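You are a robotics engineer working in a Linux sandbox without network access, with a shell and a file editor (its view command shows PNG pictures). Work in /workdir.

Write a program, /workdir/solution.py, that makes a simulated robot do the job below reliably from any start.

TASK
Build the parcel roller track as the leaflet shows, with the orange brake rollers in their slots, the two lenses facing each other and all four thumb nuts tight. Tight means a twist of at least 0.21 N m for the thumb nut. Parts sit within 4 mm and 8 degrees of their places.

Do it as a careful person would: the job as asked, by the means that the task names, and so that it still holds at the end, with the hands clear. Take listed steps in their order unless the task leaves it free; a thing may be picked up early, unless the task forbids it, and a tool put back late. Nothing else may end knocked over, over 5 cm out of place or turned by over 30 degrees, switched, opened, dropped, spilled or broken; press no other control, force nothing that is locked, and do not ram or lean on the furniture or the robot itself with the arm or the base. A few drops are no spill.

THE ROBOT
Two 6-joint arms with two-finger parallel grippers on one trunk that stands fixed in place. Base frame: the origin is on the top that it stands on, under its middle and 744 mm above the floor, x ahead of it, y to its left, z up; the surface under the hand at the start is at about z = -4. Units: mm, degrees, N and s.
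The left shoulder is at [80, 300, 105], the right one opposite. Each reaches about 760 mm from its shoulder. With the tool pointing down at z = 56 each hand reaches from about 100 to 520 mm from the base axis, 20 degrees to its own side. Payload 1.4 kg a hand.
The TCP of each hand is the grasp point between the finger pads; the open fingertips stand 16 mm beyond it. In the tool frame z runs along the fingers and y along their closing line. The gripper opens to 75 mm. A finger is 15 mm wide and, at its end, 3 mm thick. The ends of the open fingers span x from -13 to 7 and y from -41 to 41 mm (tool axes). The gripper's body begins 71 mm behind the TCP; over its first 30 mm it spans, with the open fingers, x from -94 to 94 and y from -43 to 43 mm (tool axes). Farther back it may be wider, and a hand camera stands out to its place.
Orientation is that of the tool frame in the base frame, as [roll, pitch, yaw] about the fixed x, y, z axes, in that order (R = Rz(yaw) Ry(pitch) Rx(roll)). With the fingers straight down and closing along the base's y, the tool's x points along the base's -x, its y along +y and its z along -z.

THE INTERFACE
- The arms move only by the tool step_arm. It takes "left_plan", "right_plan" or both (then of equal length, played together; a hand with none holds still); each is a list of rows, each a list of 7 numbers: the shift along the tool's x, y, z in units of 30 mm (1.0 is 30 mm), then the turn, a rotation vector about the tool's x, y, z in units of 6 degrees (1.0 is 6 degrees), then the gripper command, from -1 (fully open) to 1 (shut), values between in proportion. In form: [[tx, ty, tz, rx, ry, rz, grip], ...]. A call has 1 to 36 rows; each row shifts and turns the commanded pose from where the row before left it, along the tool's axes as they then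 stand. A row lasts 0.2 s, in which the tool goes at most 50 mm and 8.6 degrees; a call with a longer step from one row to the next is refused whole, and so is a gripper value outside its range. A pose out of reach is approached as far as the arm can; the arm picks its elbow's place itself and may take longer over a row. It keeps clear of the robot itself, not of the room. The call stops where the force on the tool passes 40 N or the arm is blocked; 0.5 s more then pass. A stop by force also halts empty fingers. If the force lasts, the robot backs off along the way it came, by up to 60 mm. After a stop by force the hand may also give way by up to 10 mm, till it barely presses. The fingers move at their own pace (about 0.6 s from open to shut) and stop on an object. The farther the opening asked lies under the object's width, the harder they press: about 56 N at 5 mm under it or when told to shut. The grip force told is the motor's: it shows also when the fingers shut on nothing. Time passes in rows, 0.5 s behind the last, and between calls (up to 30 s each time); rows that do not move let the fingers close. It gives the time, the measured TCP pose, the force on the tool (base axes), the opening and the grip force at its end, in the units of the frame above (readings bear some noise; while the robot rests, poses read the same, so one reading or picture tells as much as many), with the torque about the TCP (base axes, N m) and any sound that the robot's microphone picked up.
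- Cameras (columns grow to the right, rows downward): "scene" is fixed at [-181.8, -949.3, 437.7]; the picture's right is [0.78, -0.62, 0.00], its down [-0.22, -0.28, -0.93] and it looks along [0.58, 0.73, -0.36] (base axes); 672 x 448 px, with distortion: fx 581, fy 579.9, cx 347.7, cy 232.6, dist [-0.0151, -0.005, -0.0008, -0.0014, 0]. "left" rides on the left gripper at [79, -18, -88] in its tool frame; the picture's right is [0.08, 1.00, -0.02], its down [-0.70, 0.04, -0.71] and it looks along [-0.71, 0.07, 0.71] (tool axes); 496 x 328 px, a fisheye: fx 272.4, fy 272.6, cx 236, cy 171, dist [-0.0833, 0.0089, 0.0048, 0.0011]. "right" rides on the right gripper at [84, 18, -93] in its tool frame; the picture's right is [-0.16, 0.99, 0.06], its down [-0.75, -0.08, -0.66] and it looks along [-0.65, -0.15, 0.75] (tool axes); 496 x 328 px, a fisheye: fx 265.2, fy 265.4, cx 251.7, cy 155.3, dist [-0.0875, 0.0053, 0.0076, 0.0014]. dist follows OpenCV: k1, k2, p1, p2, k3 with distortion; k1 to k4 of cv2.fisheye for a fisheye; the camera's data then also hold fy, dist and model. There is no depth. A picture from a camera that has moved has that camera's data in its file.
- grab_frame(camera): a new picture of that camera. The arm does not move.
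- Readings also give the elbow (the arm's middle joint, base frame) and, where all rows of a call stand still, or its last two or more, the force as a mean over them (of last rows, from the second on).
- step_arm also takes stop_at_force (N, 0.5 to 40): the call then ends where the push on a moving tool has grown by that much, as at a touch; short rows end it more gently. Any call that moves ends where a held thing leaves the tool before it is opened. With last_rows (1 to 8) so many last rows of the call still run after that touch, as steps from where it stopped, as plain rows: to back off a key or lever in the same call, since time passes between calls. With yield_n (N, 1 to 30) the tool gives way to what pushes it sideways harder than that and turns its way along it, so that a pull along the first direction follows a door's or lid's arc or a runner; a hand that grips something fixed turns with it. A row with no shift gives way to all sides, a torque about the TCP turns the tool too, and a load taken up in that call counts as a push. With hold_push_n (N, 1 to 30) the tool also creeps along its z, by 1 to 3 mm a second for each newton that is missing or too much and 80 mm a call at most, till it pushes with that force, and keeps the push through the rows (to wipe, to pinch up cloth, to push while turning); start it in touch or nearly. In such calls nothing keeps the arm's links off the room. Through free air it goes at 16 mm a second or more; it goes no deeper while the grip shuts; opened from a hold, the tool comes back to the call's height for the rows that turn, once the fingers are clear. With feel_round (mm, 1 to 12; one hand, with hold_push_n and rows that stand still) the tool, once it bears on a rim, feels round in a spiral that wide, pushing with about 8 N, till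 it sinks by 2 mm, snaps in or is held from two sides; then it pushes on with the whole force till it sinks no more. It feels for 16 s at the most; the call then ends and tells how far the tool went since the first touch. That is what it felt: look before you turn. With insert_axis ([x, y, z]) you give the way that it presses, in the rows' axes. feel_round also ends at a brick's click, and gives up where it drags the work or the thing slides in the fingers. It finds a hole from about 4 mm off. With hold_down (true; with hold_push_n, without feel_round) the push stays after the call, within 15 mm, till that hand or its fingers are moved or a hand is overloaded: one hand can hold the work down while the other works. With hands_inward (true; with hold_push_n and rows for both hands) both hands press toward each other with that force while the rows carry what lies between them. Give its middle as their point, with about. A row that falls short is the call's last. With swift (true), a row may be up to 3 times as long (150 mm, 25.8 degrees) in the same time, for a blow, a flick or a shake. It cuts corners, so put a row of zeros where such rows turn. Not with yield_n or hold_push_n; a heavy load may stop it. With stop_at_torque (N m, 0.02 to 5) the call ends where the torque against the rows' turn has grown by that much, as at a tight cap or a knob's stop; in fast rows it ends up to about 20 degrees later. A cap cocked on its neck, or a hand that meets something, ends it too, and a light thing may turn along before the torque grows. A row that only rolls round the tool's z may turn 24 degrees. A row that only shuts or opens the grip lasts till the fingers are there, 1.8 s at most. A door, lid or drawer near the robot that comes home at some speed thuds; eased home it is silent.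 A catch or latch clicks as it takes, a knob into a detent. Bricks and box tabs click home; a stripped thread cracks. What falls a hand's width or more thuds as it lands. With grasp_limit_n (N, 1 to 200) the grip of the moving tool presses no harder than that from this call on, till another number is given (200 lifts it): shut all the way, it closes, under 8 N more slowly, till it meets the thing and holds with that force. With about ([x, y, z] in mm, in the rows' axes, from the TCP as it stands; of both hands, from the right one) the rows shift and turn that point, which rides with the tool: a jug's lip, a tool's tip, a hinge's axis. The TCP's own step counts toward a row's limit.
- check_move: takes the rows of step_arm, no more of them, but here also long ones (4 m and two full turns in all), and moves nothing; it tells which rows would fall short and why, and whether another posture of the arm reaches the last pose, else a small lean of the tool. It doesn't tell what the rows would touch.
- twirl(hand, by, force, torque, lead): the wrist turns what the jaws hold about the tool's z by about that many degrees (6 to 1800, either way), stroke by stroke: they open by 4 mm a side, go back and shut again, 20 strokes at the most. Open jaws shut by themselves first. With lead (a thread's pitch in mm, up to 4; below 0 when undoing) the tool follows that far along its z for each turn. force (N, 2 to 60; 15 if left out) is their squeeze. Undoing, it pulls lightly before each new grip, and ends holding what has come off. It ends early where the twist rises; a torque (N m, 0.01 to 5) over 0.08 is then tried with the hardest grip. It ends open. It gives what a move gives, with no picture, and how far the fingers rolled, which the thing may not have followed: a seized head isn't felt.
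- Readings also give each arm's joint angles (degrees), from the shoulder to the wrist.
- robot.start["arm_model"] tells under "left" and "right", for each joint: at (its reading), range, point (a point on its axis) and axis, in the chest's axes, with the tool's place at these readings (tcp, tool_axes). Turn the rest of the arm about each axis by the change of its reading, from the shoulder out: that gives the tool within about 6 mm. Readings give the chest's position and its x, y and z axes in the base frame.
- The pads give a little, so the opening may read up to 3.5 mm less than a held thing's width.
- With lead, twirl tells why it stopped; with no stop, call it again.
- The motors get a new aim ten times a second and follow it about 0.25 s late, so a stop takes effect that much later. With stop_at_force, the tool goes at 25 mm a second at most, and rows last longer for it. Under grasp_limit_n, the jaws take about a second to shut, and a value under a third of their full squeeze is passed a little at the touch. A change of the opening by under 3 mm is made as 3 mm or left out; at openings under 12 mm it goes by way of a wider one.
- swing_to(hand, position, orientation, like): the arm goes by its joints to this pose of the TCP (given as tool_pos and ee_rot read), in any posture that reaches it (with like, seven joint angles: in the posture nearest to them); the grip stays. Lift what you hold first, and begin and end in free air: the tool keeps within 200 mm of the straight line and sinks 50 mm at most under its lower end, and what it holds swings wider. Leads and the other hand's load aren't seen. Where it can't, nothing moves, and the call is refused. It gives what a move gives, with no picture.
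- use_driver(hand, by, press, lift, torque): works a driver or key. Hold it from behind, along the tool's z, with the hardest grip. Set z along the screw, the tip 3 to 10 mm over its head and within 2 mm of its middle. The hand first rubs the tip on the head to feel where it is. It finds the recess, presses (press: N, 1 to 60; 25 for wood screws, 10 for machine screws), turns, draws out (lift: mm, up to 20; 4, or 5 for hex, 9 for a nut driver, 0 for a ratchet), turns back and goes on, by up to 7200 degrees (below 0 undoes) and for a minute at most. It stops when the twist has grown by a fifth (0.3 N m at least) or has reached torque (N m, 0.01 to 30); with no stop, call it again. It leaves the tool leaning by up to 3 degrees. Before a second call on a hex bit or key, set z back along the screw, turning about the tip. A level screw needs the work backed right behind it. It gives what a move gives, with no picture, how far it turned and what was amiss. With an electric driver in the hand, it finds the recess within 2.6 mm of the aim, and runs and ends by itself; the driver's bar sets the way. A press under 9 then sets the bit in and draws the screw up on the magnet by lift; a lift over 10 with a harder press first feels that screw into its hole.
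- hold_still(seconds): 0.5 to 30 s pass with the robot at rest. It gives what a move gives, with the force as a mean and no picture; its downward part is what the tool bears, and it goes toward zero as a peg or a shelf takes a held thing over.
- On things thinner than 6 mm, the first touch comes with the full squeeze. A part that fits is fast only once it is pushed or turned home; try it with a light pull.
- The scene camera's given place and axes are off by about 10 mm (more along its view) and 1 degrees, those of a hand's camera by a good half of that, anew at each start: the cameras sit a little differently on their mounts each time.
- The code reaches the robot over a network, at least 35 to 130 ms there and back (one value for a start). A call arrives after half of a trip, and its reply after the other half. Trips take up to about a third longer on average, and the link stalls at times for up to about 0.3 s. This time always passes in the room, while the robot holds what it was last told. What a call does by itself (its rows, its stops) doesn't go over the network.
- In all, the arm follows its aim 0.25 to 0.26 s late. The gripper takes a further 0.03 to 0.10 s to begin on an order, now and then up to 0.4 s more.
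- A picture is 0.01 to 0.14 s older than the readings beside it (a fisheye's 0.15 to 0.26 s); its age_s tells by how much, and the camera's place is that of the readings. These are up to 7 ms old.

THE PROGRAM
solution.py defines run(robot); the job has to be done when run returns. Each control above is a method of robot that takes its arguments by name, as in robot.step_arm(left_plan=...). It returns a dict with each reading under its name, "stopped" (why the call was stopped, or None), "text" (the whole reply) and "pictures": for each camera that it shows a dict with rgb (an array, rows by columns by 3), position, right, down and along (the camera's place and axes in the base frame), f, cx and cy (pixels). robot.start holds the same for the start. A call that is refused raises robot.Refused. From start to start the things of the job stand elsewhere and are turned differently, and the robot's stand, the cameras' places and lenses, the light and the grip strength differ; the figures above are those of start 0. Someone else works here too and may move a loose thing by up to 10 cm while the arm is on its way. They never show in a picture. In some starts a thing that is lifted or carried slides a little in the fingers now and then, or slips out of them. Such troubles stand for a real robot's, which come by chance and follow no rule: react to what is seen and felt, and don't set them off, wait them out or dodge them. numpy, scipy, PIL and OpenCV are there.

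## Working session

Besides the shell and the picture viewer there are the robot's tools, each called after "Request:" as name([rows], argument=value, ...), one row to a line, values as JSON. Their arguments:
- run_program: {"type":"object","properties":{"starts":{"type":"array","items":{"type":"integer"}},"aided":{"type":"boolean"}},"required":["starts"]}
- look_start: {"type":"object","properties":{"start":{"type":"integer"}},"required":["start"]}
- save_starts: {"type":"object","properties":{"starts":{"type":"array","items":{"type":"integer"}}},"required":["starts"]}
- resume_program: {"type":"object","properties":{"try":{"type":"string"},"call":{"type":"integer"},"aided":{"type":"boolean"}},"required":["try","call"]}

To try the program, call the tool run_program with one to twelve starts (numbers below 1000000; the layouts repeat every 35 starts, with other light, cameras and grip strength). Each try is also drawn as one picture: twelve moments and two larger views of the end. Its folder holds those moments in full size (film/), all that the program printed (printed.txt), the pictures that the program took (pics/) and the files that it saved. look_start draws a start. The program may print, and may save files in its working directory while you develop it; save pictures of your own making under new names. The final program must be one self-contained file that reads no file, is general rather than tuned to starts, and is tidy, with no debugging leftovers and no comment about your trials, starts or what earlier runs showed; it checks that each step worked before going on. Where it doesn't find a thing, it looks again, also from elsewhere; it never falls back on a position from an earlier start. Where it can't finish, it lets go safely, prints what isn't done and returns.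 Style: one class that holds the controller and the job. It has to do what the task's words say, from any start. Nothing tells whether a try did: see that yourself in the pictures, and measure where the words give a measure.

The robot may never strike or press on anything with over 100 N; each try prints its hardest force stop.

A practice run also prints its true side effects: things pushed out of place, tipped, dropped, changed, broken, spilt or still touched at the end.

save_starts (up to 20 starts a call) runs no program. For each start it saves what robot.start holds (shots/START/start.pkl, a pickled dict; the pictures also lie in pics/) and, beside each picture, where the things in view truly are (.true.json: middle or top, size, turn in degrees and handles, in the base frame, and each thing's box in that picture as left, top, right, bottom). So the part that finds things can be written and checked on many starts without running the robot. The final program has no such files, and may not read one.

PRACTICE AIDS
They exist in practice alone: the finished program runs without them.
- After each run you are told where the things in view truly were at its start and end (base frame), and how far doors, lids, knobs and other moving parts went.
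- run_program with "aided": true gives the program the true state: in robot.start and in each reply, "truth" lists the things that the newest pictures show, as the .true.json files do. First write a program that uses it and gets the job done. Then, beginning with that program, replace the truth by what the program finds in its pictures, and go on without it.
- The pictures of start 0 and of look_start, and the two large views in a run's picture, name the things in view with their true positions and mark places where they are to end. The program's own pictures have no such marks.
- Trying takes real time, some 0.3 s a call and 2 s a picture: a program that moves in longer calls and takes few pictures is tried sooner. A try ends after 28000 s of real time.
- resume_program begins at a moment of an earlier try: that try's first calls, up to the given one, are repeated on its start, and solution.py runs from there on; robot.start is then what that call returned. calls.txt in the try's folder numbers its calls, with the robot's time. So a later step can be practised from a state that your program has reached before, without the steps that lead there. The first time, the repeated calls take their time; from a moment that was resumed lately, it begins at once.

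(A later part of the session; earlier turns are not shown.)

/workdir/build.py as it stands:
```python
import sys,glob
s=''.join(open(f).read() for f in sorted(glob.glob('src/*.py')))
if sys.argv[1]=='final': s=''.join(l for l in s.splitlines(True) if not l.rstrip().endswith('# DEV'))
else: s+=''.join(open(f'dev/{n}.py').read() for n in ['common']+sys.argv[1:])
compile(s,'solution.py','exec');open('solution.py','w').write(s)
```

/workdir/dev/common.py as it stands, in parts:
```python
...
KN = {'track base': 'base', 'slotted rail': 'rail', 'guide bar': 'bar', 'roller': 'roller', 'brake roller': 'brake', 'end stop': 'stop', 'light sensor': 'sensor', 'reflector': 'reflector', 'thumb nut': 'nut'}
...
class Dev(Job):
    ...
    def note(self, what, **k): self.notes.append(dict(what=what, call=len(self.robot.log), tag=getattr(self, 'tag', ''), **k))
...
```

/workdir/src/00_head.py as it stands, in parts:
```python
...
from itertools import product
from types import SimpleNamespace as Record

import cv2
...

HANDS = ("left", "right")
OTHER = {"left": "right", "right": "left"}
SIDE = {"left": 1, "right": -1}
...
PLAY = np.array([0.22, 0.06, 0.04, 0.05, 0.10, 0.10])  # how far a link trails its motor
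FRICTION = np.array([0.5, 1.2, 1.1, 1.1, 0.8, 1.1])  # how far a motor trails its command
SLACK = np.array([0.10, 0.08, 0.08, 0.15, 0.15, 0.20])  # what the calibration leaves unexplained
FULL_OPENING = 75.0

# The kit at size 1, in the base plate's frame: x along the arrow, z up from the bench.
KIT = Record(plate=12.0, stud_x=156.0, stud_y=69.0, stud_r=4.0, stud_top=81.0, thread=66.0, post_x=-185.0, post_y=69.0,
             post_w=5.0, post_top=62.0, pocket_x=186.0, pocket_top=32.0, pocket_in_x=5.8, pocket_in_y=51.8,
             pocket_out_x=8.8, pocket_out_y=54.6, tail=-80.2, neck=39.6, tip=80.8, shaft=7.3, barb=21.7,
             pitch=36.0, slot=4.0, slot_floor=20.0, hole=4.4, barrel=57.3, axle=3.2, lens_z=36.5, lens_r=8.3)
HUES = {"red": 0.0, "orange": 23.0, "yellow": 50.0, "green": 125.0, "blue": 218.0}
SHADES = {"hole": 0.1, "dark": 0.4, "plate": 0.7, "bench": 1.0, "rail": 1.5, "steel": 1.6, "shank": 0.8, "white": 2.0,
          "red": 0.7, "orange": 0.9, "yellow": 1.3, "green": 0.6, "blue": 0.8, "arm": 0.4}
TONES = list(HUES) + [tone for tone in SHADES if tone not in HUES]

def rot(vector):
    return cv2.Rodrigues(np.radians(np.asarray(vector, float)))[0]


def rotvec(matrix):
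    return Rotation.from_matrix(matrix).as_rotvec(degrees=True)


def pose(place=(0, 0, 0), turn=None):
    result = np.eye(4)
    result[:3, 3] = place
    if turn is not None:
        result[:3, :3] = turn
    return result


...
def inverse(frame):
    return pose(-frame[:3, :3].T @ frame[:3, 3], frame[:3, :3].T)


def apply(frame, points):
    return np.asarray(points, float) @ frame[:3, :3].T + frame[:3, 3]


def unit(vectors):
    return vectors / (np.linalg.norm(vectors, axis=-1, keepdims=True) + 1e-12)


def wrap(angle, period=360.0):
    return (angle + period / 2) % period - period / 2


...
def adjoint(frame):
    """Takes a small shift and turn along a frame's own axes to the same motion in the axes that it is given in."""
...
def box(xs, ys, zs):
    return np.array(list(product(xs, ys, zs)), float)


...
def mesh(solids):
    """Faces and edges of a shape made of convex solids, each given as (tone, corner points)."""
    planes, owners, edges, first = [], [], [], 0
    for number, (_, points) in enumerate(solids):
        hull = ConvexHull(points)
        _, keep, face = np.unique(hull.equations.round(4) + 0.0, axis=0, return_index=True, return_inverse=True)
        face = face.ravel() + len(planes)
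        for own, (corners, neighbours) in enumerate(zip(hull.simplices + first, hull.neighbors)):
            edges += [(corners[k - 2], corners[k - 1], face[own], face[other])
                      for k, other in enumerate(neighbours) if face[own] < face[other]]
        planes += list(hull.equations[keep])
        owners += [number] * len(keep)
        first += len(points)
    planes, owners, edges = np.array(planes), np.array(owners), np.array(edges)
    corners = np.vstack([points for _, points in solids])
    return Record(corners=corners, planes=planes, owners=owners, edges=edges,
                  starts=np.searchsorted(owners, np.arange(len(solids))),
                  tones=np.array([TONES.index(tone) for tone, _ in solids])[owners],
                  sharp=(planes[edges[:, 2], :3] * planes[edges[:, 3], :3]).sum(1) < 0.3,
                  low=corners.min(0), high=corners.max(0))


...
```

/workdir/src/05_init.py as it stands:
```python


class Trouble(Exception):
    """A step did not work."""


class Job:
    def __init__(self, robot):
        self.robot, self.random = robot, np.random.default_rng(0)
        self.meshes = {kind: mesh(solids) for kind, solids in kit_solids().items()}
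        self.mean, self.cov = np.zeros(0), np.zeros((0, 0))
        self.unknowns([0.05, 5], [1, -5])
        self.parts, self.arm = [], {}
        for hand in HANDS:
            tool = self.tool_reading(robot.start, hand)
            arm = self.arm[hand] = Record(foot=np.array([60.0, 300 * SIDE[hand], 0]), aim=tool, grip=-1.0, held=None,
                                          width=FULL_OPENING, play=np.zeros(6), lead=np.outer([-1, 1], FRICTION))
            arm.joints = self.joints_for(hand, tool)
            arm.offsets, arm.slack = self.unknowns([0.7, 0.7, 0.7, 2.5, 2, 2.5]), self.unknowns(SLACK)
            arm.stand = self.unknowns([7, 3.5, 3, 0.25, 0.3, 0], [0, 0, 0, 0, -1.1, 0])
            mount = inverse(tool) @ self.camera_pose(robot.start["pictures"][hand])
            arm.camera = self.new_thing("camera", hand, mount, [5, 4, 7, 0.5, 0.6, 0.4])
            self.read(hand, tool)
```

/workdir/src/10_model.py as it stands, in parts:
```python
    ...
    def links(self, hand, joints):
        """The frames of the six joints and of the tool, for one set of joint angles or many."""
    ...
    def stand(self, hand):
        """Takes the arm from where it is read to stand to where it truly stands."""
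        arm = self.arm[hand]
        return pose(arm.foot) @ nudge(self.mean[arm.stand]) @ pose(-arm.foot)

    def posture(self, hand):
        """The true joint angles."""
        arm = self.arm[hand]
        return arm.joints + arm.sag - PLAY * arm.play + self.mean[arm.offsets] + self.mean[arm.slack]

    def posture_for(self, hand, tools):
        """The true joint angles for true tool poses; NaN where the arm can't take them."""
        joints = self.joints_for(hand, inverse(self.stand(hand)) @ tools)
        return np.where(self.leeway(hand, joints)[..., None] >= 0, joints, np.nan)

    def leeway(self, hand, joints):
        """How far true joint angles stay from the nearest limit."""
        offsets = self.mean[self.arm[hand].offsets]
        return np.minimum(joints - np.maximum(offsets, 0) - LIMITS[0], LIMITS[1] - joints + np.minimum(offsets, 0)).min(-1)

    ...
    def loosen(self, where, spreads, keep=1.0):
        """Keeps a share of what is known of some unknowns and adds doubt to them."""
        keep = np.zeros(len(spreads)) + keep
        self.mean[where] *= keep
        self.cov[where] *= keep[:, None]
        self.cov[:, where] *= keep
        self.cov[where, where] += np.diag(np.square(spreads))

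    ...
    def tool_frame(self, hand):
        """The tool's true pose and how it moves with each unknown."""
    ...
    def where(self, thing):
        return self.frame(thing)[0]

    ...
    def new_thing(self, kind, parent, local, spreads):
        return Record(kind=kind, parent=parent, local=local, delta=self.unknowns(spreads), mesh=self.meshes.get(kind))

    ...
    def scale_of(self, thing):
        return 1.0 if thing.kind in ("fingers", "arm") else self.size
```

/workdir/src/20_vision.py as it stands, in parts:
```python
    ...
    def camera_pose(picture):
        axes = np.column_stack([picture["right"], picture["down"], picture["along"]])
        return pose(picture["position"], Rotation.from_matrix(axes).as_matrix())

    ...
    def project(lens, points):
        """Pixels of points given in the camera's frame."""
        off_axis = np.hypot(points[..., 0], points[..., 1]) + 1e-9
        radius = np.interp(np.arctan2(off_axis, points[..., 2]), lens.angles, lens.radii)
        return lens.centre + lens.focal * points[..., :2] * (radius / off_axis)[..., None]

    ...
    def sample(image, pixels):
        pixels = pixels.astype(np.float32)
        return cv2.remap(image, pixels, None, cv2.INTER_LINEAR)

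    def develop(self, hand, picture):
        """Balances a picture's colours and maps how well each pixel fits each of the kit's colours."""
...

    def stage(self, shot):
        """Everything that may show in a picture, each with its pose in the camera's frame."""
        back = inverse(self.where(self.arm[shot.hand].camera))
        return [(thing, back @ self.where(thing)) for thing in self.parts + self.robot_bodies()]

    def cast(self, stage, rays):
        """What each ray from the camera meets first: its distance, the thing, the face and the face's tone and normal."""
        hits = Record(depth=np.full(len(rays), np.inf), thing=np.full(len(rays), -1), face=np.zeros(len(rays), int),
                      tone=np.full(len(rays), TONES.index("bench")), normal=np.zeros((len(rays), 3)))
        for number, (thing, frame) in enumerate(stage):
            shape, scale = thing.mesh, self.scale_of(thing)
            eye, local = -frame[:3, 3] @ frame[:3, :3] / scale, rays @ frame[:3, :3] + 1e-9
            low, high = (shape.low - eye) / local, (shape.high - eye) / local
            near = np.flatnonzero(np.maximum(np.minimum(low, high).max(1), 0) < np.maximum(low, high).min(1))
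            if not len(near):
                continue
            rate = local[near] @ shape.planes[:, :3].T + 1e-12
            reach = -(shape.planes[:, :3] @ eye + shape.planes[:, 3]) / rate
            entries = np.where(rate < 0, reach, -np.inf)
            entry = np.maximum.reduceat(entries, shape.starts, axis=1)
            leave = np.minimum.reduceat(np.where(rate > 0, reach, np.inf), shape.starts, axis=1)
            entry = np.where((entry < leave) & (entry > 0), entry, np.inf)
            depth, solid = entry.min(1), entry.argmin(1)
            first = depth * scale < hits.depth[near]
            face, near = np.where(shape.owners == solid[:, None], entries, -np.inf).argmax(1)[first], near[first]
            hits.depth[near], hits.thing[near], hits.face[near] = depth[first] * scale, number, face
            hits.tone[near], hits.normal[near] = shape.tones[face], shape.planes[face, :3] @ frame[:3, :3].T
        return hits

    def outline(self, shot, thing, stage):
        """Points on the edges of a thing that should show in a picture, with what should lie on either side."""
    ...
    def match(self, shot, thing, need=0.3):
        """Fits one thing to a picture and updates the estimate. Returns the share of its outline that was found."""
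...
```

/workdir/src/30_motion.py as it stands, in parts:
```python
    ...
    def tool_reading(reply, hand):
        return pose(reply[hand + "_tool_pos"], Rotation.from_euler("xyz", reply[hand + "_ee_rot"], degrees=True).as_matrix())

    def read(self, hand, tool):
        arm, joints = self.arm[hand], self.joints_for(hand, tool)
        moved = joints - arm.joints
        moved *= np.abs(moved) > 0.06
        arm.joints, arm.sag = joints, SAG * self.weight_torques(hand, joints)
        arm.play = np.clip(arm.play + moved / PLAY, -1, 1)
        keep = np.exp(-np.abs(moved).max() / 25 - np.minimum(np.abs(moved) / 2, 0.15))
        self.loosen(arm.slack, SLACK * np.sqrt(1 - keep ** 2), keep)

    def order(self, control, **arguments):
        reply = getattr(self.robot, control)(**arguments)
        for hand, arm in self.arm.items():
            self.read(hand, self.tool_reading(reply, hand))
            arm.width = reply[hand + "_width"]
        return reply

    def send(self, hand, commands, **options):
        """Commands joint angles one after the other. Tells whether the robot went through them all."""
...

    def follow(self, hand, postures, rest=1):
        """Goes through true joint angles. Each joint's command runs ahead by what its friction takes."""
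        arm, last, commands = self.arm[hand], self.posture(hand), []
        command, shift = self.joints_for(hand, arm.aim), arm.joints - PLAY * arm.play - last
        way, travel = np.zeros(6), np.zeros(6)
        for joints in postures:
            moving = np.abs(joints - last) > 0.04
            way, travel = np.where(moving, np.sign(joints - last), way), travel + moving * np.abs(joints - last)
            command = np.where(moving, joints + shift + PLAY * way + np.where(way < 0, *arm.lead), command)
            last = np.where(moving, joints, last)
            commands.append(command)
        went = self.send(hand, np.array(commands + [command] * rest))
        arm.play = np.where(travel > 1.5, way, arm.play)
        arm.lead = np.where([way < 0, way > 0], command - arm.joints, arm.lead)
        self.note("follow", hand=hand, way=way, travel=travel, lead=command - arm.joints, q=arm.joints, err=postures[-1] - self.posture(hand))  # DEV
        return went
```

```bash
cd /workdir; python3 - <<'E'
s=open('src/00_head.py').read()
s=s.replace('''FRICTION = np.array([0.5, 1.2, 1.1, 1.1, 0.8, 1.1])  # how far a motor trails its command
''','''FRICTION = np.array([0.38, 1.1, 0.85, 0.8, 0.72, 0.85])  # how far a motor trails its command
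JERK = np.array([0.08, 0.18, 0.22, 0.16, 0.10, 0.14])  # by how much a joint that moves misses its aim
''')
s=s.replace('''                  low=corners.min(0), high=corners.max(0))
''','''                  low=corners.min(0), high=corners.max(0), boxes=[(points.min(0), points.max(0)) for _, points in solids])


def lattice(low, high, step):
    return box(*(np.linspace(a, b, int((b - a) / step) + 2) for a, b in zip(low, high)))


def finger_sections(opening):
    """The corners of both fingers' cross sections from tip to root, in the tool's frame."""
    return np.array([[box(xs, (side * opening / 2, side * (opening / 2 + thickness)), [z]) for z, xs, thickness in FINGER]
                     for side in (-1, 1)])
''')
s=s.replace('''FULL_OPENING = 75.0
''','''FULL_OPENING = 75.0
FINGER = ((16, (-7, 3), 3), (-70, (-75, -5), 30))
# Boxes round the arm, by the frame that they ride on: -1 is the foot, 0 to 5 the joints, 6 the tool.
HULL = {-1: [((-45, 45), (-45, 45), (0, 140)), ((-40, 40), (-105, 105), (0, 8))],
        1: [((-40, 40), (-45, 45), (-35, 300))],
        2: [((-95, -25), (-40, 40), (-10, 280))],
        3: [((-75, 35), (-35, 35), (35, 110))],
        6: [((-80, -8), (-36, 36), (-150, -100)), ((-90, 2), (-50, 50), (-100, -71)), ((0, 96), (-32, 32), (-112, -76))]}
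''')
open('src/00_head.py','w').write(s)

s=open('src/05_init.py').read()
s=s.replace('''            self.read(hand, tool)
''','''            arm.fingers = self.new_thing("fingers", hand, np.eye(4), [0.2, 0.1, 0.2, 0.1, 0.1, 0.1])
            arm.hull = {link: Record(kind="arm", parent=hand, mesh=mesh([("arm", box(*span)) for span in spans]))
                        for link, spans in HULL.items()}
            self.read(hand, tool)
''').replace("self.parts, self.arm = [], {}","self.parts, self.furniture, self.arm = [], [], {}")
open('src/05_init.py','w').write(s)

s=open('src/20_vision.py').read()
a=s.index('    def stage(');b=s.index('    def cast(')
s=s[:a]+'''    def scenery(self):
        """Everything that is known, each with its pose."""
        things = [(thing, self.where(thing)) for thing in self.parts + self.furniture]
        for hand, arm in self.arm.items():
            frames = self.stand(hand) @ np.array(self.links(hand, self.posture(hand)) + [pose(arm.foot)])
            things += [(arm.fingers, self.where(arm.fingers))] + [(body, frames[link]) for link, body in arm.hull.items()]
        return things

    def stage(self, shot):
        """Everything that may show in a picture, each with its pose in the camera's frame."""
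        back = inverse(self.where(self.arm[shot.hand].camera))
        return [(thing, back @ frame) for thing, frame in self.scenery()]

'''+s[b:]
s+='''
    def snap(self, hand):
        picture = self.robot.grab_frame(camera=hand)["pictures"][hand]
        self.read(hand, self.camera_pose(picture) @ inverse(self.arm[hand].camera.local))
        return self.develop(hand, picture)

    def look(self, hand, within=450):
        """Takes a picture and fits all that is near to it."""
        shot = self.snap(hand)
        eye = self.where(self.arm[hand].camera)[:3, 3]
        for thing in sorted(self.parts, key=lambda thing: CLEAREST_FIRST.index(thing.kind)):
            thing.share = self.match(shot, thing) if np.linalg.norm(self.where(thing)[:3, 3] - eye) < within else None
        return shot
'''
open('src/20_vision.py','w').write(s)
s=open('src/00_head.py').read()
s=s.replace('TONES = list','CLEAREST_FIRST = ["base", "roller", "bar", "brake", "sensor", "reflector", "rail", "stop", "nut"]\nTONES = list')
open('src/00_head.py','w').write(s)

s=open('src/30_motion.py').read()
s=s.replace('''        self.loosen(arm.slack, SLACK * np.sqrt(1 - keep ** 2), keep)
''','''        self.loosen(arm.slack, SLACK * np.sqrt(1 - keep ** 2), keep)
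        arm.fingers.mesh = mesh([("arm", finger.reshape(-1, 3)) for finger in finger_sections(arm.width)])
''').replace('''            self.read(hand, self.tool_reading(reply, hand))
            arm.width = reply[hand + "_width"]
''','''            arm.width = reply[hand + "_width"]
            self.read(hand, self.tool_reading(reply, hand))
''')
a=s.index('    def follow(')
s=s[:a]+'''    def follow(self, hand, postures, rest=2, free=True):
        """Goes through true joint angles. While a joint moves, its command runs ahead by what its friction takes."""
        arm, last, commands = self.arm[hand], self.posture(hand), []
        before, shift = arm.joints, arm.joints - PLAY * arm.play - last
        way, travel = np.zeros(6), np.zeros(6)
        for joints in postures:
            moving = np.abs(joints - last) > 0.03
            way, travel = np.where(moving, np.sign(joints - last), way), travel + moving * np.abs(joints - last)
            last = np.where(moving, joints, last)
            wanted = np.where(way, last + shift + PLAY * way, before)
            commands.append(wanted + (way < 0) * arm.lead[0] + (way > 0) * arm.lead[1])
        went = self.send(hand, np.array(commands + commands[-1:] * rest + [wanted]))
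        arm.play = np.where(travel > 1.5, way, arm.play)
        if went and free:
            trust = np.where(np.abs(arm.joints - before) < 0.06, 0.9, 0.35) * [way < 0, way > 0]
            arm.lead += trust * (commands[-1] - arm.joints - arm.lead)
        self.note("follow", hand=hand, way=way, travel=travel, lead=commands[-1] - arm.joints, q=arm.joints, err=postures[-1] - self.posture(hand))  # DEV
        return went

    def miss(self, hand, goal, point):
        """How far a point of the tool has to shift, and the tool to turn, to reach a pose."""
        tool = self.tool(hand)
        return np.append(apply(goal, point) - apply(tool, point), rotvec(goal[:3, :3] @ tool[:3, :3].T))

    def steer(self, hand, goal, point, weights, free=True):
        """A small step toward a pose by as few joints as pays, since each joint that moves adds its jerk."""
        tool, slopes = self.tool_frame(hand)
        slopes = weights[:, None] * (adjoint(pose(-apply(tool, point))) @ slopes[:, self.arm[hand].slack])
        miss, options = weights * self.miss(hand, goal, point), []
        for used in np.array(list(product((0, 1), repeat=6)))[1:]:
            step = np.linalg.lstsq(slopes * used, miss, rcond=1e-3)[0]
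            options.append((np.square(miss - slopes @ step).sum() + np.square(slopes * used * JERK).sum(), step))
        step = min(options, key=lambda option: option[0])[1]
        return self.follow(hand, self.posture(hand) + np.outer([0.6, 1], step), free=free)

    def line(self, start, goal, step):
        shift, turn = goal[:3, 3] - start[:3, 3], rotvec(goal[:3, :3] @ start[:3, :3].T)
        count = int(max(np.linalg.norm(shift), 3 * np.linalg.norm(turn)) / step) + 2
        return np.array([pose(start[:3, 3] + share * shift, rot(share * turn) @ start[:3, :3])
                         for share in np.linspace(0, 1, count + 1)[1:]])

    def glide(self, hand, goal, step=8.0, free=True):
        """Moves the tool along a straight line, as far as the arm reaches."""
        postures = self.posture_for(hand, self.line(self.tool(hand), goal, step))
        postures = postures[np.cumsum(np.isnan(postures[:, 0])) == 0]
        return len(postures) > 0 and self.follow(hand, postures, free=free)

    # ---- Keeping clear

    def feelers(self, hand, postures, opening=None, load=None):
        """Points all over the hand and what it holds, and on the arm, for many postures."""
        arm = self.arm[hand]
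        sections = finger_sections(arm.width if opening is None else opening)
        points = {link: [lattice(low, high, 55) for low, high in arm.hull[link].mesh.boxes] for link in (6, 3, 2)}
        points[6].append(np.linspace(sections[:, 0], sections[:, -1], 9).reshape(-1, 3))
        if load is not None:
            points[6].append(load)
        frames = self.links(hand, postures)
        placed = []
        for link, local in points.items():
            frame = self.stand(hand) @ frames[link]
            placed.append(np.vstack(local) @ frame[:, :3, :3].transpose(0, 2, 1) + frame[:, None, :3, 3])
        return np.hstack(placed), placed[0].shape[1]

    def clearance(self, hand, postures, opening=None, skip=(), alone=False, floor=True, limit=40.0):
        """How far the arm and its load stay from everything, for many postures."""
        arm, load = self.arm[hand], None
        if arm.held is not None and opening is None:
            shape = arm.held.mesh
            load = apply(inverse(self.tool(hand)) @ self.where(arm.held), self.size * lattice(shape.low, shape.high, 36))
        points, on_hand = self.feelers(hand, postures, opening, load)
        gaps = np.minimum(points[..., 2] - self.bench if floor else np.full(points.shape[:2], limit), limit)
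        for thing, frame in self.scenery():
            own = thing.parent == hand
            if own and thing not in (arm.hull[-1], arm.hull[1]) or thing in skip or alone and thing.parent == OTHER[hand]:
                continue
            shape, scale = thing.mesh, self.scale_of(thing)
            bounds = apply(frame, box(*zip(shape.low * scale, shape.high * scale)))
            near = ((points > bounds.min(0) - limit) & (points < bounds.max(0) + limit)).all(2)
            near[:, on_hand:] &= not own
            local = apply(inverse(frame), points[near])
            for low, high in [(shape.low, shape.high)] if thing.kind == "rail" else shape.boxes:
                outside = np.maximum(low * scale - local, local - high * scale)
                distance = np.linalg.norm(np.maximum(outside, 0), axis=1) + np.minimum(outside.max(1, initial=-np.inf), 0)
                gaps[near] = np.minimum(gaps[near], distance)
        return gaps.min(1)

    def route(self, hand, goal, alone=False):
        """A clear way to a posture: the direct one if it will do, else one that arches over or round."""
        start = self.posture(hand)
        share = np.linspace(0, 1, int(np.abs(goal - start).max() / 7) + 12)[:, None]
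        ends = self.clearance(hand, np.array([start, goal]), alone=alone)
        limit = min(self.leeway(hand, start), self.leeway(hand, goal), 0) - 0.01
        for spread in (0, 0.25, 0.5, 0.8, 1.1, 1.5, 1.5, 2, 2, 2.5):
            detours = spread * self.random.normal([0, -12, -12, 0, 0, 0], [8, 10, 12, 12, 8, 10], (10 if spread else 1, 1, 6))
            paths = start + (goal - start) * share ** 2 * (3 - 2 * share) + detours * np.sin(np.pi * share)
            paths = paths[self.leeway(hand, paths).min(1) >= limit]
            if not len(paths):
                continue
            flat = paths.reshape(-1, 6)
            places = self.links(hand, flat)[-1][:, :3, 3].reshape(len(paths), -1, 3)
            needs = [end - 1 + 0.2 * np.linalg.norm(places - places[:, [k]], axis=2) for k, end in zip((0, -1), ends)]
            clear = (self.clearance(hand, flat, alone=alone).reshape(len(paths), -1) >= np.minimum(np.minimum(*needs), 28)).all(1)
            if clear.any():
                return min(paths[clear], key=lambda path: np.abs(np.diff(path, axis=0)).sum())
        return None

    def travel(self, hand, goal):
        """Takes the arm to a posture through free air, gathering and losing speed gently."""
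        path = self.route(hand, goal)
        if path is None:
            raise Trouble(f"no clear way for the {hand} arm")
        tools = self.links(hand, path)[-1]
        shifts = np.linalg.norm(np.diff(tools[:, :3, 3], axis=0), axis=1)
        turns = np.linalg.norm(rotvec(tools[1:, :3, :3] @ tools[:-1, :3, :3].transpose(0, 2, 1)), axis=1)
        rows = np.append(0, np.cumsum(np.maximum(shifts / 45, turns / 8) + 1e-6))
        marks = rows[-1] * (1 - np.cos(np.linspace(0, np.pi, int(1.6 * rows[-1]) + 4)[1:])) / 2
        return self.follow(hand, np.column_stack([np.interp(marks, rows, joint) for joint in path.T]), rest=1)

    def viewpoint(self, hand, target, distance, elevation=55, azimuth=None):
        """A clear posture from which the hand's camera sees a point, about as far off and as steeply as asked."""
        count, mount = 4000, inverse(self.tool(hand)) @ self.where(self.arm[hand].camera)
        draws = self.random.normal(size=(count, 5)) * 1.3
        azimuths, rolls = self.random.uniform(-180, 180, (2, count))
        sights = Rotation.from_euler("zyz", np.column_stack([rolls, 90 + elevation + 14 * draws[:, 0], azimuths]), degrees=True)
        aside = Rotation.from_euler("xy", draws[:, 1:3] * (3, 8) - (15, 0), degrees=True)
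        cameras = np.tile(np.eye(4), (count, 1, 1))
        cameras[:, :3, :3] = (sights * aside).as_matrix()
        cameras[:, :3, 3] = target - sights.apply((0, 0, 1)) * distance * np.exp(0.2 * draws[:, [3]])
        postures = self.posture_for(hand, cameras @ inverse(mount))
        costs = np.square(draws[:, :4]).sum(1) + np.abs(postures - self.posture(hand)).max(1) / 40
        if azimuth is not None:
            costs += (wrap(azimuths - azimuth) / 25) ** 2
        best = np.argsort(costs)[:min(80, np.isfinite(costs).sum())]
        others = [(thing, frame) for thing, frame in self.scenery() if thing.parent != hand]
        for number in best[self.clearance(hand, postures[best]) >= 35] if len(best) else []:
            back = inverse(cameras[number])
            sight = apply(back, target)
            if self.cast([(thing, back @ frame) for thing, frame in others], unit(sight)[None]).depth[0] > np.linalg.norm(sight) - 45:
                return postures[number]
        return None
'''
open('src/30_motion.py','w').write(s)
s=open('src/00_head.py').read()
s=s.replace("from types import SimpleNamespace as Record\n","").replace('''HANDS = ("left"''','''
class Record:
    """Named values."""

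    def __init__(self, **values):
        vars(self).update(values)


HANDS = ("left"''')
open('src/00_head.py','w').write(s)
E
cat > dev/aid.py <<'E'


def from_truth(j, tr, sd=1.0):
    b = [t for t in tr if t['name'] == 'track base'][0]
    j.mean[:2] = b['size'][0] / 400, b['foot_top_z'][0]; j.cov[:2, :2] = np.diag([.001, .3]) ** 2
    for t in tr:
        k = KN[t['name']]; z = t['centre'][2] - j.bench if k in ('roller', 'brake') else t['foot_top_z'][0] - j.bench if k == 'stop' else 0
        yaw = t['yaw'] + (90 if k in ('roller', 'brake', 'stop', 'sensor') else -90 if k == 'reflector' else 0)
        j.parts.append(j.new_thing(k, None, pose([*t['centre'][:2], z], rot([0, 0, yaw])), np.array([.3, .3, .4 if z else 0, 0, 0, .3]) * sd))


def draw(j, shot, z=2):
    im = (np.clip(shot.rgb / np.percentile(shot.rgb, 98), 0, 1) ** 0.8 * 255).astype(np.uint8)[..., ::-1]; im = cv2.resize(im, None, fx=z, fy=z, interpolation=cv2.INTER_CUBIC)
    st = j.stage(shot)
    for t, _ in st:
        l = j.outline(shot, t, st) if t.kind != 'arm' else None
        if l is None: continue
        for p in l.pixels: cv2.circle(im, tuple(np.round(((p + .5) * z - .5) * 4).astype(int)), 3, (255, 0, 255), -1, cv2.LINE_AA, 2)
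    return im
E
cat > dev/e2.py <<'E'
DOWN=np.diag([-1.,1,-1])
def main(j):
    from_truth(j,j.robot.start['truth']);B=j.where(j.parts[0]);UP=np.array([0,-30,75,70,0,0.]);pics=[]
    j.furniture.append(j.new_thing('arm',None,pose([720,0,0]),[0]*6));j.furniture[0].mesh=mesh([('arm',box((-150,150),(-400,300),(0,300)))])
    def grip(h,g): j.arm[h].grip=g;j.follow(h,[j.posture(h)],rest=4)
    def keep(h,tag):
        s=j.look(h);pics.append(dict(tag=tag,hand=h,rgb=s.rgb.astype(np.float16),lens=vars(s.lens),C=j.where(j.arm[h].camera),tools={k:j.tool(k) for k in HANDS},links={k:j.stand(k)@np.array(j.links(k,j.posture(k))) for k in HANDS},width={k:j.arm[k].width for k in HANDS}))
        return s
    for h in HANDS:j.travel(h,UP)
    for h in HANDS:
        for x,d,el,az in((0,330,55,None),(-100,250,50,0),(-150,200,60,-60),(-150,200,45,-120),(-260,200,80,30),(-260,170,50,40),(-300,170,50,-50),(-350,200,50,90),(-100,200,85,None)):
            t=time.time();q=j.viewpoint(h,apply(B,[x*SIDE[h],0,20]),d,el,None if az is None else az*SIDE[h])
            if q is None: print('no view');continue
            j.travel(h,q);s=keep(h,'cal')
            print(h[0],round(time.time()-t,1),''.join('-' if p.share is None else str(min(9,int(p.share*10))) for p in j.parts),j.mean[j.arm[h].slack])
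        for g in(0.25,0.52,1,-1):grip(h,g);keep(h,'own')
        print(j.mean[j.arm[h].offsets],j.mean[j.arm[h].camera.delta],np.sqrt(np.diag(j.cov))[j.arm[h].camera.delta])
        j.travel(h,UP)
    for h in HANDS:
        o=OTHER[h]
        for yaw in(-90,0):
            P=lambda z:pose([300,80*SIDE[h],z],rot([0,0,yaw*SIDE[h]])@DOWN)
            j.travel(h,j.posture_for(h,P(140)));W=np.array([1,1,.3,.6,.6,2.7]);pt=np.array([0,0,30.])
            j.glide(h,P(126))
            for k,z in enumerate((124,124,124,124,120)):
                j.tag=k;e=j.miss(h,P(z),pt)
                if np.linalg.norm(e*W)>.6:j.steer(h,P(z),pt,W)
                j.note('err',e=j.miss(h,P(z),pt))
            j.tag='x'
            for az,el in((90,10),(50,20),(130,20)):
                q=j.viewpoint(o,apply(j.tool(h),[-20,0,-30]),190,el,az*SIDE[h])
                if q is not None: j.travel(o,q);keep(o,'other')
            j.travel(o,UP)
        j.travel(h,UP)
    pickle.dump(pics,open('pics.pkl','wb'))
E
python3 build.py aid e2
```

```text
(no output)
```

Request:
run_program(starts=[28], aided=true)

```text
start 28: the program ran to its end; ended at 257 s after 101 calls; force stops 0; side effects: none; picture: runs/009_start28/film.png
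truly, at the start (base frame, mm): track base middle [320.0, -7.0, 39.0], turned -99.0 degrees; slotted rail middle [486.0, 200.0, 16.0], turned -101.0 degrees; guide bar middle [538.0, 168.0, 9.0], turned -104.0 degrees; slotted rail middle [415.0, -176.0, 16.0], turned -101.0 degrees; guide bar middle [458.0, -194.0, 9.0], turned -99.0 degrees; roller middle [363.0, 449.0, 19.0], turned -88.0 degrees; roller middle [225.0, -411.0, 19.0], turned -98.0 degrees; roller middle [368.0, 334.0, 19.0], turned -88.0 degrees; roller middle [250.0, -239.0, 19.0], turned -98.0 degrees; brake roller middle [370.0, 276.0, 19.0], turned -88.0 degrees; roller middle [233.0, -354.0, 19.0], turned -98.0 degrees; brake roller middle [365.0, 391.0, 19.0], turned -88.0 degrees; roller middle [242.0, -296.0, 19.0], turned -98.0 degrees; end stop middle [255.0, -502.0, 42.0], turned 90.0 degrees; light sensor middle [414.0, 524.0, 24.0], turned 109.0 degrees; reflector middle [510.0, 418.0, 24.0], turned 81.0 degrees
truly, at the end (base frame, mm): track base middle [320.0, -7.0, 39.0], turned -99.0 degrees; slotted rail middle [486.0, 200.0, 16.0], turned -101.0 degrees; guide bar middle [538.0, 168.0, 9.0], turned -104.0 degrees; slotted rail middle [415.0, -176.0, 16.0], turned -101.0 degrees; guide bar middle [458.0, -194.0, 9.0], turned -99.0 degrees; roller middle [363.0, 449.0, 19.0], turned -88.0 degrees; roller middle [225.0, -411.0, 19.0], turned -98.0 degrees; roller middle [368.0, 334.0, 19.0], turned -88.0 degrees; roller middle [250.0, -239.0, 19.0], turned -98.0 degrees; brake roller middle [370.0, 276.0, 19.0], turned -88.0 degrees; roller middle [233.0, -354.0, 19.0], turned -98.0 degrees; brake roller middle [365.0, 391.0, 19.0], turned -88.0 degrees; roller middle [242.0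, -296.0, 19.0], turned -98.0 degrees; end stop middle [255.0, -502.0, 42.0], turned 90.0 degrees; light sensor middle [414.0, 524.0, 24.0], turned 109.0 degrees; reflector middle [510.0, 418.0, 24.0], turned 81.0 degrees
l 3.3 67-------0------ [ 0. -0.  0. -0.  0.  0.]
l 3.0 5777-8-774-67--- [ 0.01  0.01  0.   -0.01  0.01 -0.03]
l 2.5 577----8-3------ [ 0.03 -0.01  0.    0.05 -0.   -0.05]
l 2.7 666------------- [-0.    0.    0.01  0.03  0.01 -0.09]
l 2.8 478----8-5-8---- [ 0.01  0.03  0.01 -0.01 -0.01 -0.01]
l 5.3 567--6-5-4-6--59 [ 0.01 -0.01 -0.02 -0.02 -0.16 -0.29]
l 3.1 668--9-9-6-4---8 [ 0.06  0.02  0.01  0.03  0.01 -0.01]
l 3.1 677--5-8-3-5--79 [-0.09 -0.02 -0.01 -0.04 -0.01 -0.04]
l 2.7 77777--6-5------ [-0.03 -0.   -0.   -0.02  0.06 -0.04]
[ 0.2   0.22  0.36 -1.31  0.87 -0.21] [-0.28  0.13 -3.08 -0.03 -0.06 -0.  ] [0.95 0.44 0.51 0.07 0.27 0.34]
r 3.1 5--78----------- [ 0.01  0.   -0.   -0.   -0.01 -0.02]
r 3.1 4--74----------- [ 0.03  0.05 -0.01 -0.13  0.01 -0.16]
r 3.3 5--67-9-9-9-9--- [-0.09 -0.06 -0.    0.19  0.04  0.14]
r 3.6 6--76---6-6-6--- [0.04 0.05 0.06 0.04 0.   0.13]
r 2.7 5--67-7-9-8-97-- [ 0.07 -0.06  0.01  0.03  0.15 -0.08]
r 2.6 5--64-6-9-6-87-- [ 0.05 -0.08  0.05  0.1  -0.08  0.13]
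r 3.9 ---65-9-8-9-8--- [-0.06 -0.02 -0.02  0.01  0.15  0.03]
r 3.8 5--68-6-8-7-94-- [-0.05 -0.04 -0.03  0.38 -0.19 -0.23]
r 2.2 67767-5-7-5-7--- [ 0.04  0.    0.03  0.04 -0.11  0.16]
[-0.5   0.42 -0.16 -0.9  -1.29 -3.82] [-2.29  4.58  9.89 -0.07  0.81 -0.22] [0.91 0.5  0.52 0.09 0.27 0.33]
Traceback (most recent call last):
  File "solution.py", line 808, in run
    try: main(j)
         ~~~~^^^
  File "solution.py", line 863, in main
    j.travel(h,UP)
    ~~~~~~~~^^^^^^
  File "solution.py", line 743, in travel
    raise Trouble(f"no clear way for the {hand} arm")
<run_path>.Trouble: no clear way for the right arm
```

```bash
cd /workdir; cat > exp/off.py <<'E'
import glob,pickle,sys
_s=''.join(open(f).read() for f in sorted(glob.glob('src/*.py')))+open('dev/common.py').read()+open('dev/aid.py').read()
open('tmp/eng.py','w').write(_s);exec(compile(_s,'tmp/eng.py','exec'))
def job(st): return Dev(Record(start=pickle.load(open(f'shots/{st}/start.pkl','rb')),Refused=KeyError))
def things(s):
    import json;best=[]
    for c in ('scene','left','right'):
        for t in json.load(open(f'shots/{s}/pics/000_{c}.true.json'))['things']:
            if not any(b['name']==t['name'] and b['centre']==t['centre'] for b in best): best.append(t)
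    return best
E
cat > exp/t1.py <<'E'
from off import *
j=job(28);from_truth(j,things(28));d=pickle.load(open('runs/009_start28/rec.pkl','rb'))
j.furniture.append(j.new_thing('arm',None,pose([720,0,0]),[0]*6));j.furniture[0].mesh=mesh([('arm',box((-150,150),(-400,300),(0,300)))])
r=[l for l in d['log'] if l[0]=='step_arm'][-1][2]
for h in HANDS:j.read(h,j.tool_reading(r,h))
UP=np.array([0,-30,75,70,0,0.]);q=j.posture('right');print(q,j.tool('right'))
print(j.clearance('right',np.linspace(q,UP,20)),j.clearance('right',np.linspace(q,UP,20),alone=True));t=time.time();print(j.route('right',UP) is None,time.time()-t)
E
python3 exp/t1.py
```

```text
[37.09 20.76 81.6  79.84  0.42 40.51] [[ -1.     0.06  -0.01 298.89]
 [  0.06   1.    -0.03 -83.32]
 [  0.01  -0.03  -1.   123.58]
 [  0.     0.     0.     1.  ]]
[ 40.    40.    40.    40.    40.    40.    40.    40.    35.73  23.8   11.46   0.28   0.77 -12.55 -10.71 -24.07 -28.58 -26.46 -15.9   -5.05] [ 40.    40.    40.    40.    40.    40.    40.    40.    35.73  23.8   11.46   0.28   0.77 -12.55 -10.71 -24.07 -28.58 -26.46 -15.9   -5.05]
False 0.21570181846618652
```

```bash
cd /workdir; python3 - <<'E'
s=open('src/30_motion.py').read()
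a=s.index('    def feelers(');b=s.index('    def route(')
s=s[:a]+'''    def hand_points(self, hand, opening=None):
        """Points all over the hand in the tool's frame: as it is, with what it holds, or empty and opened as given."""
        arm = self.arm[hand]
        sections = finger_sections(arm.width if opening is None else opening)
        points = [lattice(low, high, 40) for low, high in arm.hull[6].mesh.boxes]
        points.append(np.linspace(sections[:, :-1], sections[:, 1:], 5, endpoint=False).reshape(-1, 3))
        if arm.held is not None and opening is None:
            shape = arm.held.mesh
            points.append(apply(inverse(self.tool(hand)) @ self.where(arm.held), self.size * lattice(shape.low, shape.high, 36)))
        return np.vstack(points)

    def clearance(self, hand, postures, points=None, skip=(), alone=False, floor=True, limit=40.0):
        """How far the arm and its load stay from everything, for many postures. Alone, it ignores the other arm."""
        arm, points = self.arm[hand], self.hand_points(hand) if points is None else points
        frames = self.stand(hand) @ np.array(self.links(hand, postures))
        own = box_distance(apply(np.linalg.inv(frames[1]) @ frames[6], points), *arm.hull[1].mesh.boxes[0]).min(1)
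        points = np.hstack([apply(frames[6], points)]
                           + [apply(frames[link], lattice(*arm.hull[link].mesh.boxes[0], 75)) for link in (2, 3)])
        gaps = np.minimum(points[..., 2] - (self.bench if floor else -np.inf), limit)
        for thing, frame in self.scenery():
            if thing.parent == hand and thing is not arm.hull[-1] or thing in skip or alone and thing.parent == OTHER[hand]:
                continue
            shape, scale = thing.mesh, self.scale_of(thing)
            bounds = apply(frame, box(*zip(shape.low * scale, shape.high * scale)))
            near = ((points > bounds.min(0) - limit) & (points < bounds.max(0) + limit)).all(2)
            if near.any():
                local = apply(inverse(frame), points[near])
                for low, high in [(shape.low, shape.high)] if thing.kind == "rail" else shape.boxes:
                    gaps[near] = np.minimum(gaps[near], box_distance(local, low * scale, high * scale))
        return np.minimum(gaps.min(1), own)

'''+s[b:]
open('src/30_motion.py','w').write(s)
s=open('src/00_head.py').read()
s=s.replace('''    return np.asarray(points, float) @ frame[:3, :3].T + frame[:3, 3]
''','''    shift = frame[:3, 3] if frame.ndim == 2 else frame[:, None, :3, 3]
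    return np.asarray(points, float) @ frame[..., :3, :3].swapaxes(-1, -2) + shift
''').replace('''def finger_sections(''','''def box_distance(points, low, high):
    outside = np.maximum(low - points, points - high)
    return np.linalg.norm(np.maximum(outside, 0), axis=-1) + np.minimum(outside.max(-1), 0)


def finger_sections(''')
open('src/00_head.py','w').write(s)
E
python3 exp/t1.py; sed -i 's/^            print(h\[0\]/            0 and print(h[0]/' dev/e2.py; python3 build.py aid e2
```

```text
[37.09 20.76 81.6  79.84  0.42 40.51] [[ -1.     0.06  -0.01 298.89]
 [  0.06   1.    -0.03 -83.32]
 [  0.01  -0.03  -1.   123.58]
 [  0.     0.     0.     1.  ]]
[40. 40. 40. 40. 40. 40. 40. 40. 40. 40. 40. 40. 40. 40. 40. 40. 40. 40. 40. 40.] [40. 40. 40. 40. 40. 40. 40. 40. 40. 40. 40. 40. 40. 40. 40. 40. 40. 40. 40. 40.]
False 0.008430242538452148
```

Request:
run_program(starts=[28,12], aided=true)

```text
start 28: the program ran to its end; ended at 230 s after 96 calls; force stops 0; side effects: none; picture: runs/010_start28/film.png
truly, at the start (base frame, mm): track base middle [320.0, -7.0, 39.0], turned -99.0 degrees; slotted rail middle [486.0, 200.0, 16.0], turned -101.0 degrees; guide bar middle [538.0, 168.0, 9.0], turned -104.0 degrees; slotted rail middle [415.0, -176.0, 16.0], turned -101.0 degrees; guide bar middle [458.0, -194.0, 9.0], turned -99.0 degrees; roller middle [363.0, 449.0, 19.0], turned -88.0 degrees; roller middle [225.0, -411.0, 19.0], turned -98.0 degrees; roller middle [368.0, 334.0, 19.0], turned -88.0 degrees; roller middle [250.0, -239.0, 19.0], turned -98.0 degrees; brake roller middle [370.0, 276.0, 19.0], turned -88.0 degrees; roller middle [233.0, -354.0, 19.0], turned -98.0 degrees; brake roller middle [365.0,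 391.0, 19.0], turned -88.0 degrees; roller middle [242.0, -296.0, 19.0], turned -98.0 degrees; end stop middle [255.0, -502.0, 42.0], turned 90.0 degrees; light sensor middle [414.0, 524.0, 24.0], turned 109.0 degrees; reflector middle [510.0, 418.0, 24.0], turned 81.0 degrees
truly, at the end (base frame, mm): track base middle [320.0, -7.0, 39.0], turned -99.0 degrees; slotted rail middle [486.0, 200.0, 16.0], turned -101.0 degrees; guide bar middle [538.0, 168.0, 9.0], turned -104.0 degrees; slotted rail middle [415.0, -176.0, 16.0], turned -101.0 degrees; guide bar middle [458.0, -194.0, 9.0], turned -99.0 degrees; roller middle [363.0, 449.0, 19.0], turned -88.0 degrees; roller middle [225.0, -411.0, 19.0], turned -98.0 degrees; roller middle [368.0, 334.0, 19.0], turned -88.0 degrees; roller middle [250.0, -239.0, 19.0], turned -98.0 degrees; brake roller middle [370.0, 276.0, 19.0], turned -88.0 degrees; roller middle [233.0, -354.0, 19.0], turned -98.0 degrees; brake roller middle [365.0, 391.0, 19.0], turned -88.0 degrees; roller middle [242.0, -296.0, 19.0], turned -98.0 degrees; end stop middle [255.0, -502.0, 42.0], turned 90.0 degrees; light sensor middle [414.0, 524.0, 24.0], turned 109.0 degrees; thumb nut middle [170.0, 272.0, 7.0], turned -95.0 degrees
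[ 0.25  0.28  0.42 -1.48  0.86 -0.19] [-0.06 -0.17 -2.82 -0.1  -0.07 -0.  ] [0.96 0.35 0.53 0.08 0.28 0.34]
no view
[-0.15  0.45 -0.25 -0.9  -1.02 -3.79] [-1.65  5.08 10.58 -0.06  0.82  0.13] [0.92 0.35 0.57 0.09 0.27 0.34]

start 12: the program ran to its end; ended at 124 s after 56 calls; force stops 0; side effects: none; picture: runs/010_start12/film.png
truly, at the start (base frame, mm): track base middle [310.0, -28.0, 37.0], turned -81.0 degrees; slotted rail middle [425.0, 151.0, 14.0], turned -87.0 degrees; guide bar middle [482.0, 231.0, 6.0], turned -85.0 degrees; slotted rail middle [495.0, -225.0, 14.0], turned -73.0 degrees; guide bar middle [546.0, -200.0, 6.0], turned -81.0 degrees; roller middle [217.0, 409.0, 16.0], turned -97.0 degrees; roller middle [383.0, -441.0, 16.0], turned -82.0 degrees; roller middle [201.0, 293.0, 16.0], turned -97.0 degrees; roller middle [358.0, -266.0, 16.0], turned -82.0 degrees; brake roller middle [194.0, 234.0, 16.0], turned -97.0 degrees; roller middle [375.0, -383.0, 16.0], turned -82.0 degrees; brake roller middle [209.0, 351.0, 16.0], turned -97.0 degrees; roller middle [366.0, -324.0, 16.0], turned -82.0 degrees; end stop middle [401.0, -538.0, 40.0], turned 64.0 degrees; light sensor middle [537.0, 346.0, 22.0], turned -106.0 degrees; reflector middle [296.0, 491.0, 22.0], turned 105.0 degrees
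truly, at the end (base frame, mm): track base middle [310.0, -28.0, 37.0], turned -81.0 degrees; slotted rail middle [425.0, 151.0, 14.0], turned -87.0 degrees; guide bar middle [482.0, 231.0, 6.0], turned -85.0 degrees; slotted rail middle [495.0, -225.0, 14.0], turned -73.0 degrees; guide bar middle [546.0, -200.0, 6.0], turned -81.0 degrees; roller middle [217.0, 409.0, 16.0], turned -97.0 degrees; roller middle [383.0, -441.0, 16.0], turned -82.0 degrees; roller middle [201.0, 293.0, 16.0], turned -97.0 degrees; roller middle [358.0, -266.0, 16.0], turned -82.0 degrees; brake roller middle [194.0, 234.0, 16.0], turned -97.0 degrees; roller middle [375.0, -383.0, 16.0], turned -82.0 degrees; brake roller middle [209.0, 351.0, 16.0], turned -97.0 degrees; roller middle [366.0, -324.0, 16.0], turned -82.0 degrees; end stop middle [401.0, -538.0, 40.0], turned 64.0 degrees; light sensor middle [537.0, 346.0, 22.0], turned -106.0 degrees; reflector middle [296.0, 491.0, 22.0], turned 105.0 degrees
[ 0.02  0.65 -0.09 -3.42  0.87  1.44] [-7.32  0.6  -4.97 -0.24 -0.37  0.19] [0.95 0.46 0.42 0.07 0.27 0.34]
[ 0.08  0.1   1.48 -3.98 -0.46 -0.45] [  4.71   1.74 -13.41   0.7    1.18   0.36] [1.02 0.36 0.43 0.07 0.26 0.34]
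Traceback (most recent call last):
  File "solution.py", line 807, in run
    try: main(j)
         ~~~~^^^
  File "solution.py", line 851, in main
    j.travel(h,j.posture_for(h,P(140)));W=np.array([1,1,.3,.6,.6,2.7]);pt=np.array([0,0,30.])
    ~~~~~~~~^^^^^^^^^^^^^^^^^^^^^^^^^^^
  File "solution.py", line 740, in travel
    path = self.route(hand, goal)
  File "solution.py", line 721, in route
    share = np.linspace(0, 1, int(np.abs(goal - start).max() / 7) + 12)[:, None]
                              ~~~^^^^^^^^^^^^^^^^^^^^^^^^^^^^^^^^
ValueError: cannot convert float NaN to integer
```

```bash
cd /workdir; cat > exp/t2.py <<'E'
from off import *
N=pickle.load(open('runs/010_start28/rec.pkl','rb'))['notes']
for n in N:
    if n['what']=='err':print(n['tag'],n['e'],[ (m['way']*m['travel']) for m in N if m['what']=='follow' and m['call']==n['call'] and m['tag']==n['tag']])
P=[p for p in pickle.load(open('runs/010_start28/pics.pkl','rb')) if p['tag']=='other'];print(len(P))
ims=[]
for p in P:
    T=p['tools'][OTHER[p['hand']]];F=inverse(p['C'])@T;eye=inverse(F)[:3,3];print(eye)
    c=np.array([-10,0,-70]);d=unit(c-eye);r=unit(np.cross([0,0,1],d));dn=np.cross(d,r)
    U,V=np.meshgrid(np.arange(-240,240)/2,np.arange(-240,200)/2);X=c+U[...,None]*r+V[...,None]*dn
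    im=Job.sample(p['rgb'].astype(np.float32),Job.project(Record(**p['lens']),apply(F,X)))
    ims.append((np.clip(im/150,0,1)**.7*255).astype(np.uint8)[...,::-1])
ims+=[ims[0]*0]*(-len(ims)%4)
cv2.imwrite('tmp/a.png',np.vstack([np.hstack(ims[i:i+4]) for i in range(0,len(ims),4)]))
E
python3 exp/t2.py
```

```text
0 [ 0.19 -0.17 -0.12 -0.43 -0.31  0.05] [array([ 0.  ,  0.  ,  0.  ,  0.34, -0.2 ,  0.  ])]
1 [ 0.19 -0.17 -0.12 -0.43 -0.31  0.05] []
2 [ 0.19 -0.17 -0.12 -0.43 -0.31  0.05] []
3 [ 0.19 -0.17 -0.12 -0.43 -0.31  0.05] []
4 [ 0.73 -0.09 -1.53 -0.78 -0.65  0.03] [array([0.  , 0.59, 0.  , 0.  , 0.  , 0.  ])]
0 [ 1.07  0.48 -0.08 -0.33 -0.48  0.07] [array([ 0.  ,  0.  ,  0.  ,  0.23, -0.11,  0.  ])]
1 [ 0.76  0.18  0.12 -0.54 -0.29  0.17] [array([ 0.  ,  0.  ,  0.  ,  0.  , -0.29,  0.  ])]
2 [ 0.76  0.15  0.22 -0.54 -0.29  0.19] [array([0.12, 0.  , 0.  , 0.  , 0.  , 0.  ])]
3 [ 0.42 -0.02  0.22 -0.63 -0.2   0.01] [array([ 0.  ,  0.  ,  0.  ,  0.  , -0.19, -0.21])]
4 [ 0.77  0.12  0.14 -1.06 -0.79  0.12] [array([0.  , 0.53, 0.  , 0.  , 0.  , 0.  ])]
0 [ 0.46  0.57 -0.54  0.17 -0.32  0.08] [array([0.  , 0.  , 0.  , 0.19, 0.  , 0.  ])]
1 [-0.33 -0.27 -0.12  0.06 -0.18  0.07] [array([ 0.  ,  0.  ,  0.  , -0.16,  0.  ,  0.  ])]
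2 [-0.33 -0.27 -0.12  0.06 -0.18  0.07] []
3 [-0.33 -0.27 -0.12  0.06 -0.18  0.07] []
4 [-0.68 -0.08 -1.34  0.38 -0.45  0.12] [array([0.  , 0.67, 0.  , 0.  , 0.  , 0.  ])]
0 [-0.1  -0.11 -1.26  0.3  -0.06  0.14] [array([0.  , 0.2 , 0.  , 0.27, 0.39, 0.  ])]
1 [-0.1  -0.11 -1.26  0.3  -0.06  0.14] []
2 [-0.1  -0.11 -1.26  0.3  -0.06  0.14] []
3 [-0.1  -0.11 -1.26  0.3  -0.06  0.14] []
4 [ 0.14  0.39 -0.09  0.99 -0.87  0.23] [array([0.  , 0.83, 0.  , 0.  , 0.  , 0.  ])]
8
[-267.94  -11.92  -47.73]
[-207.86 -152.92  -69.99]
[ 124.77 -202.49  -74.97]
[  71.86 -205.57 -102.16]
[-246.28   93.67  -89.43]
[-276.82   20.15  -69.79]
[ 91.39 227.54 -93.66]
[  90.29  209.02 -114.53]
```

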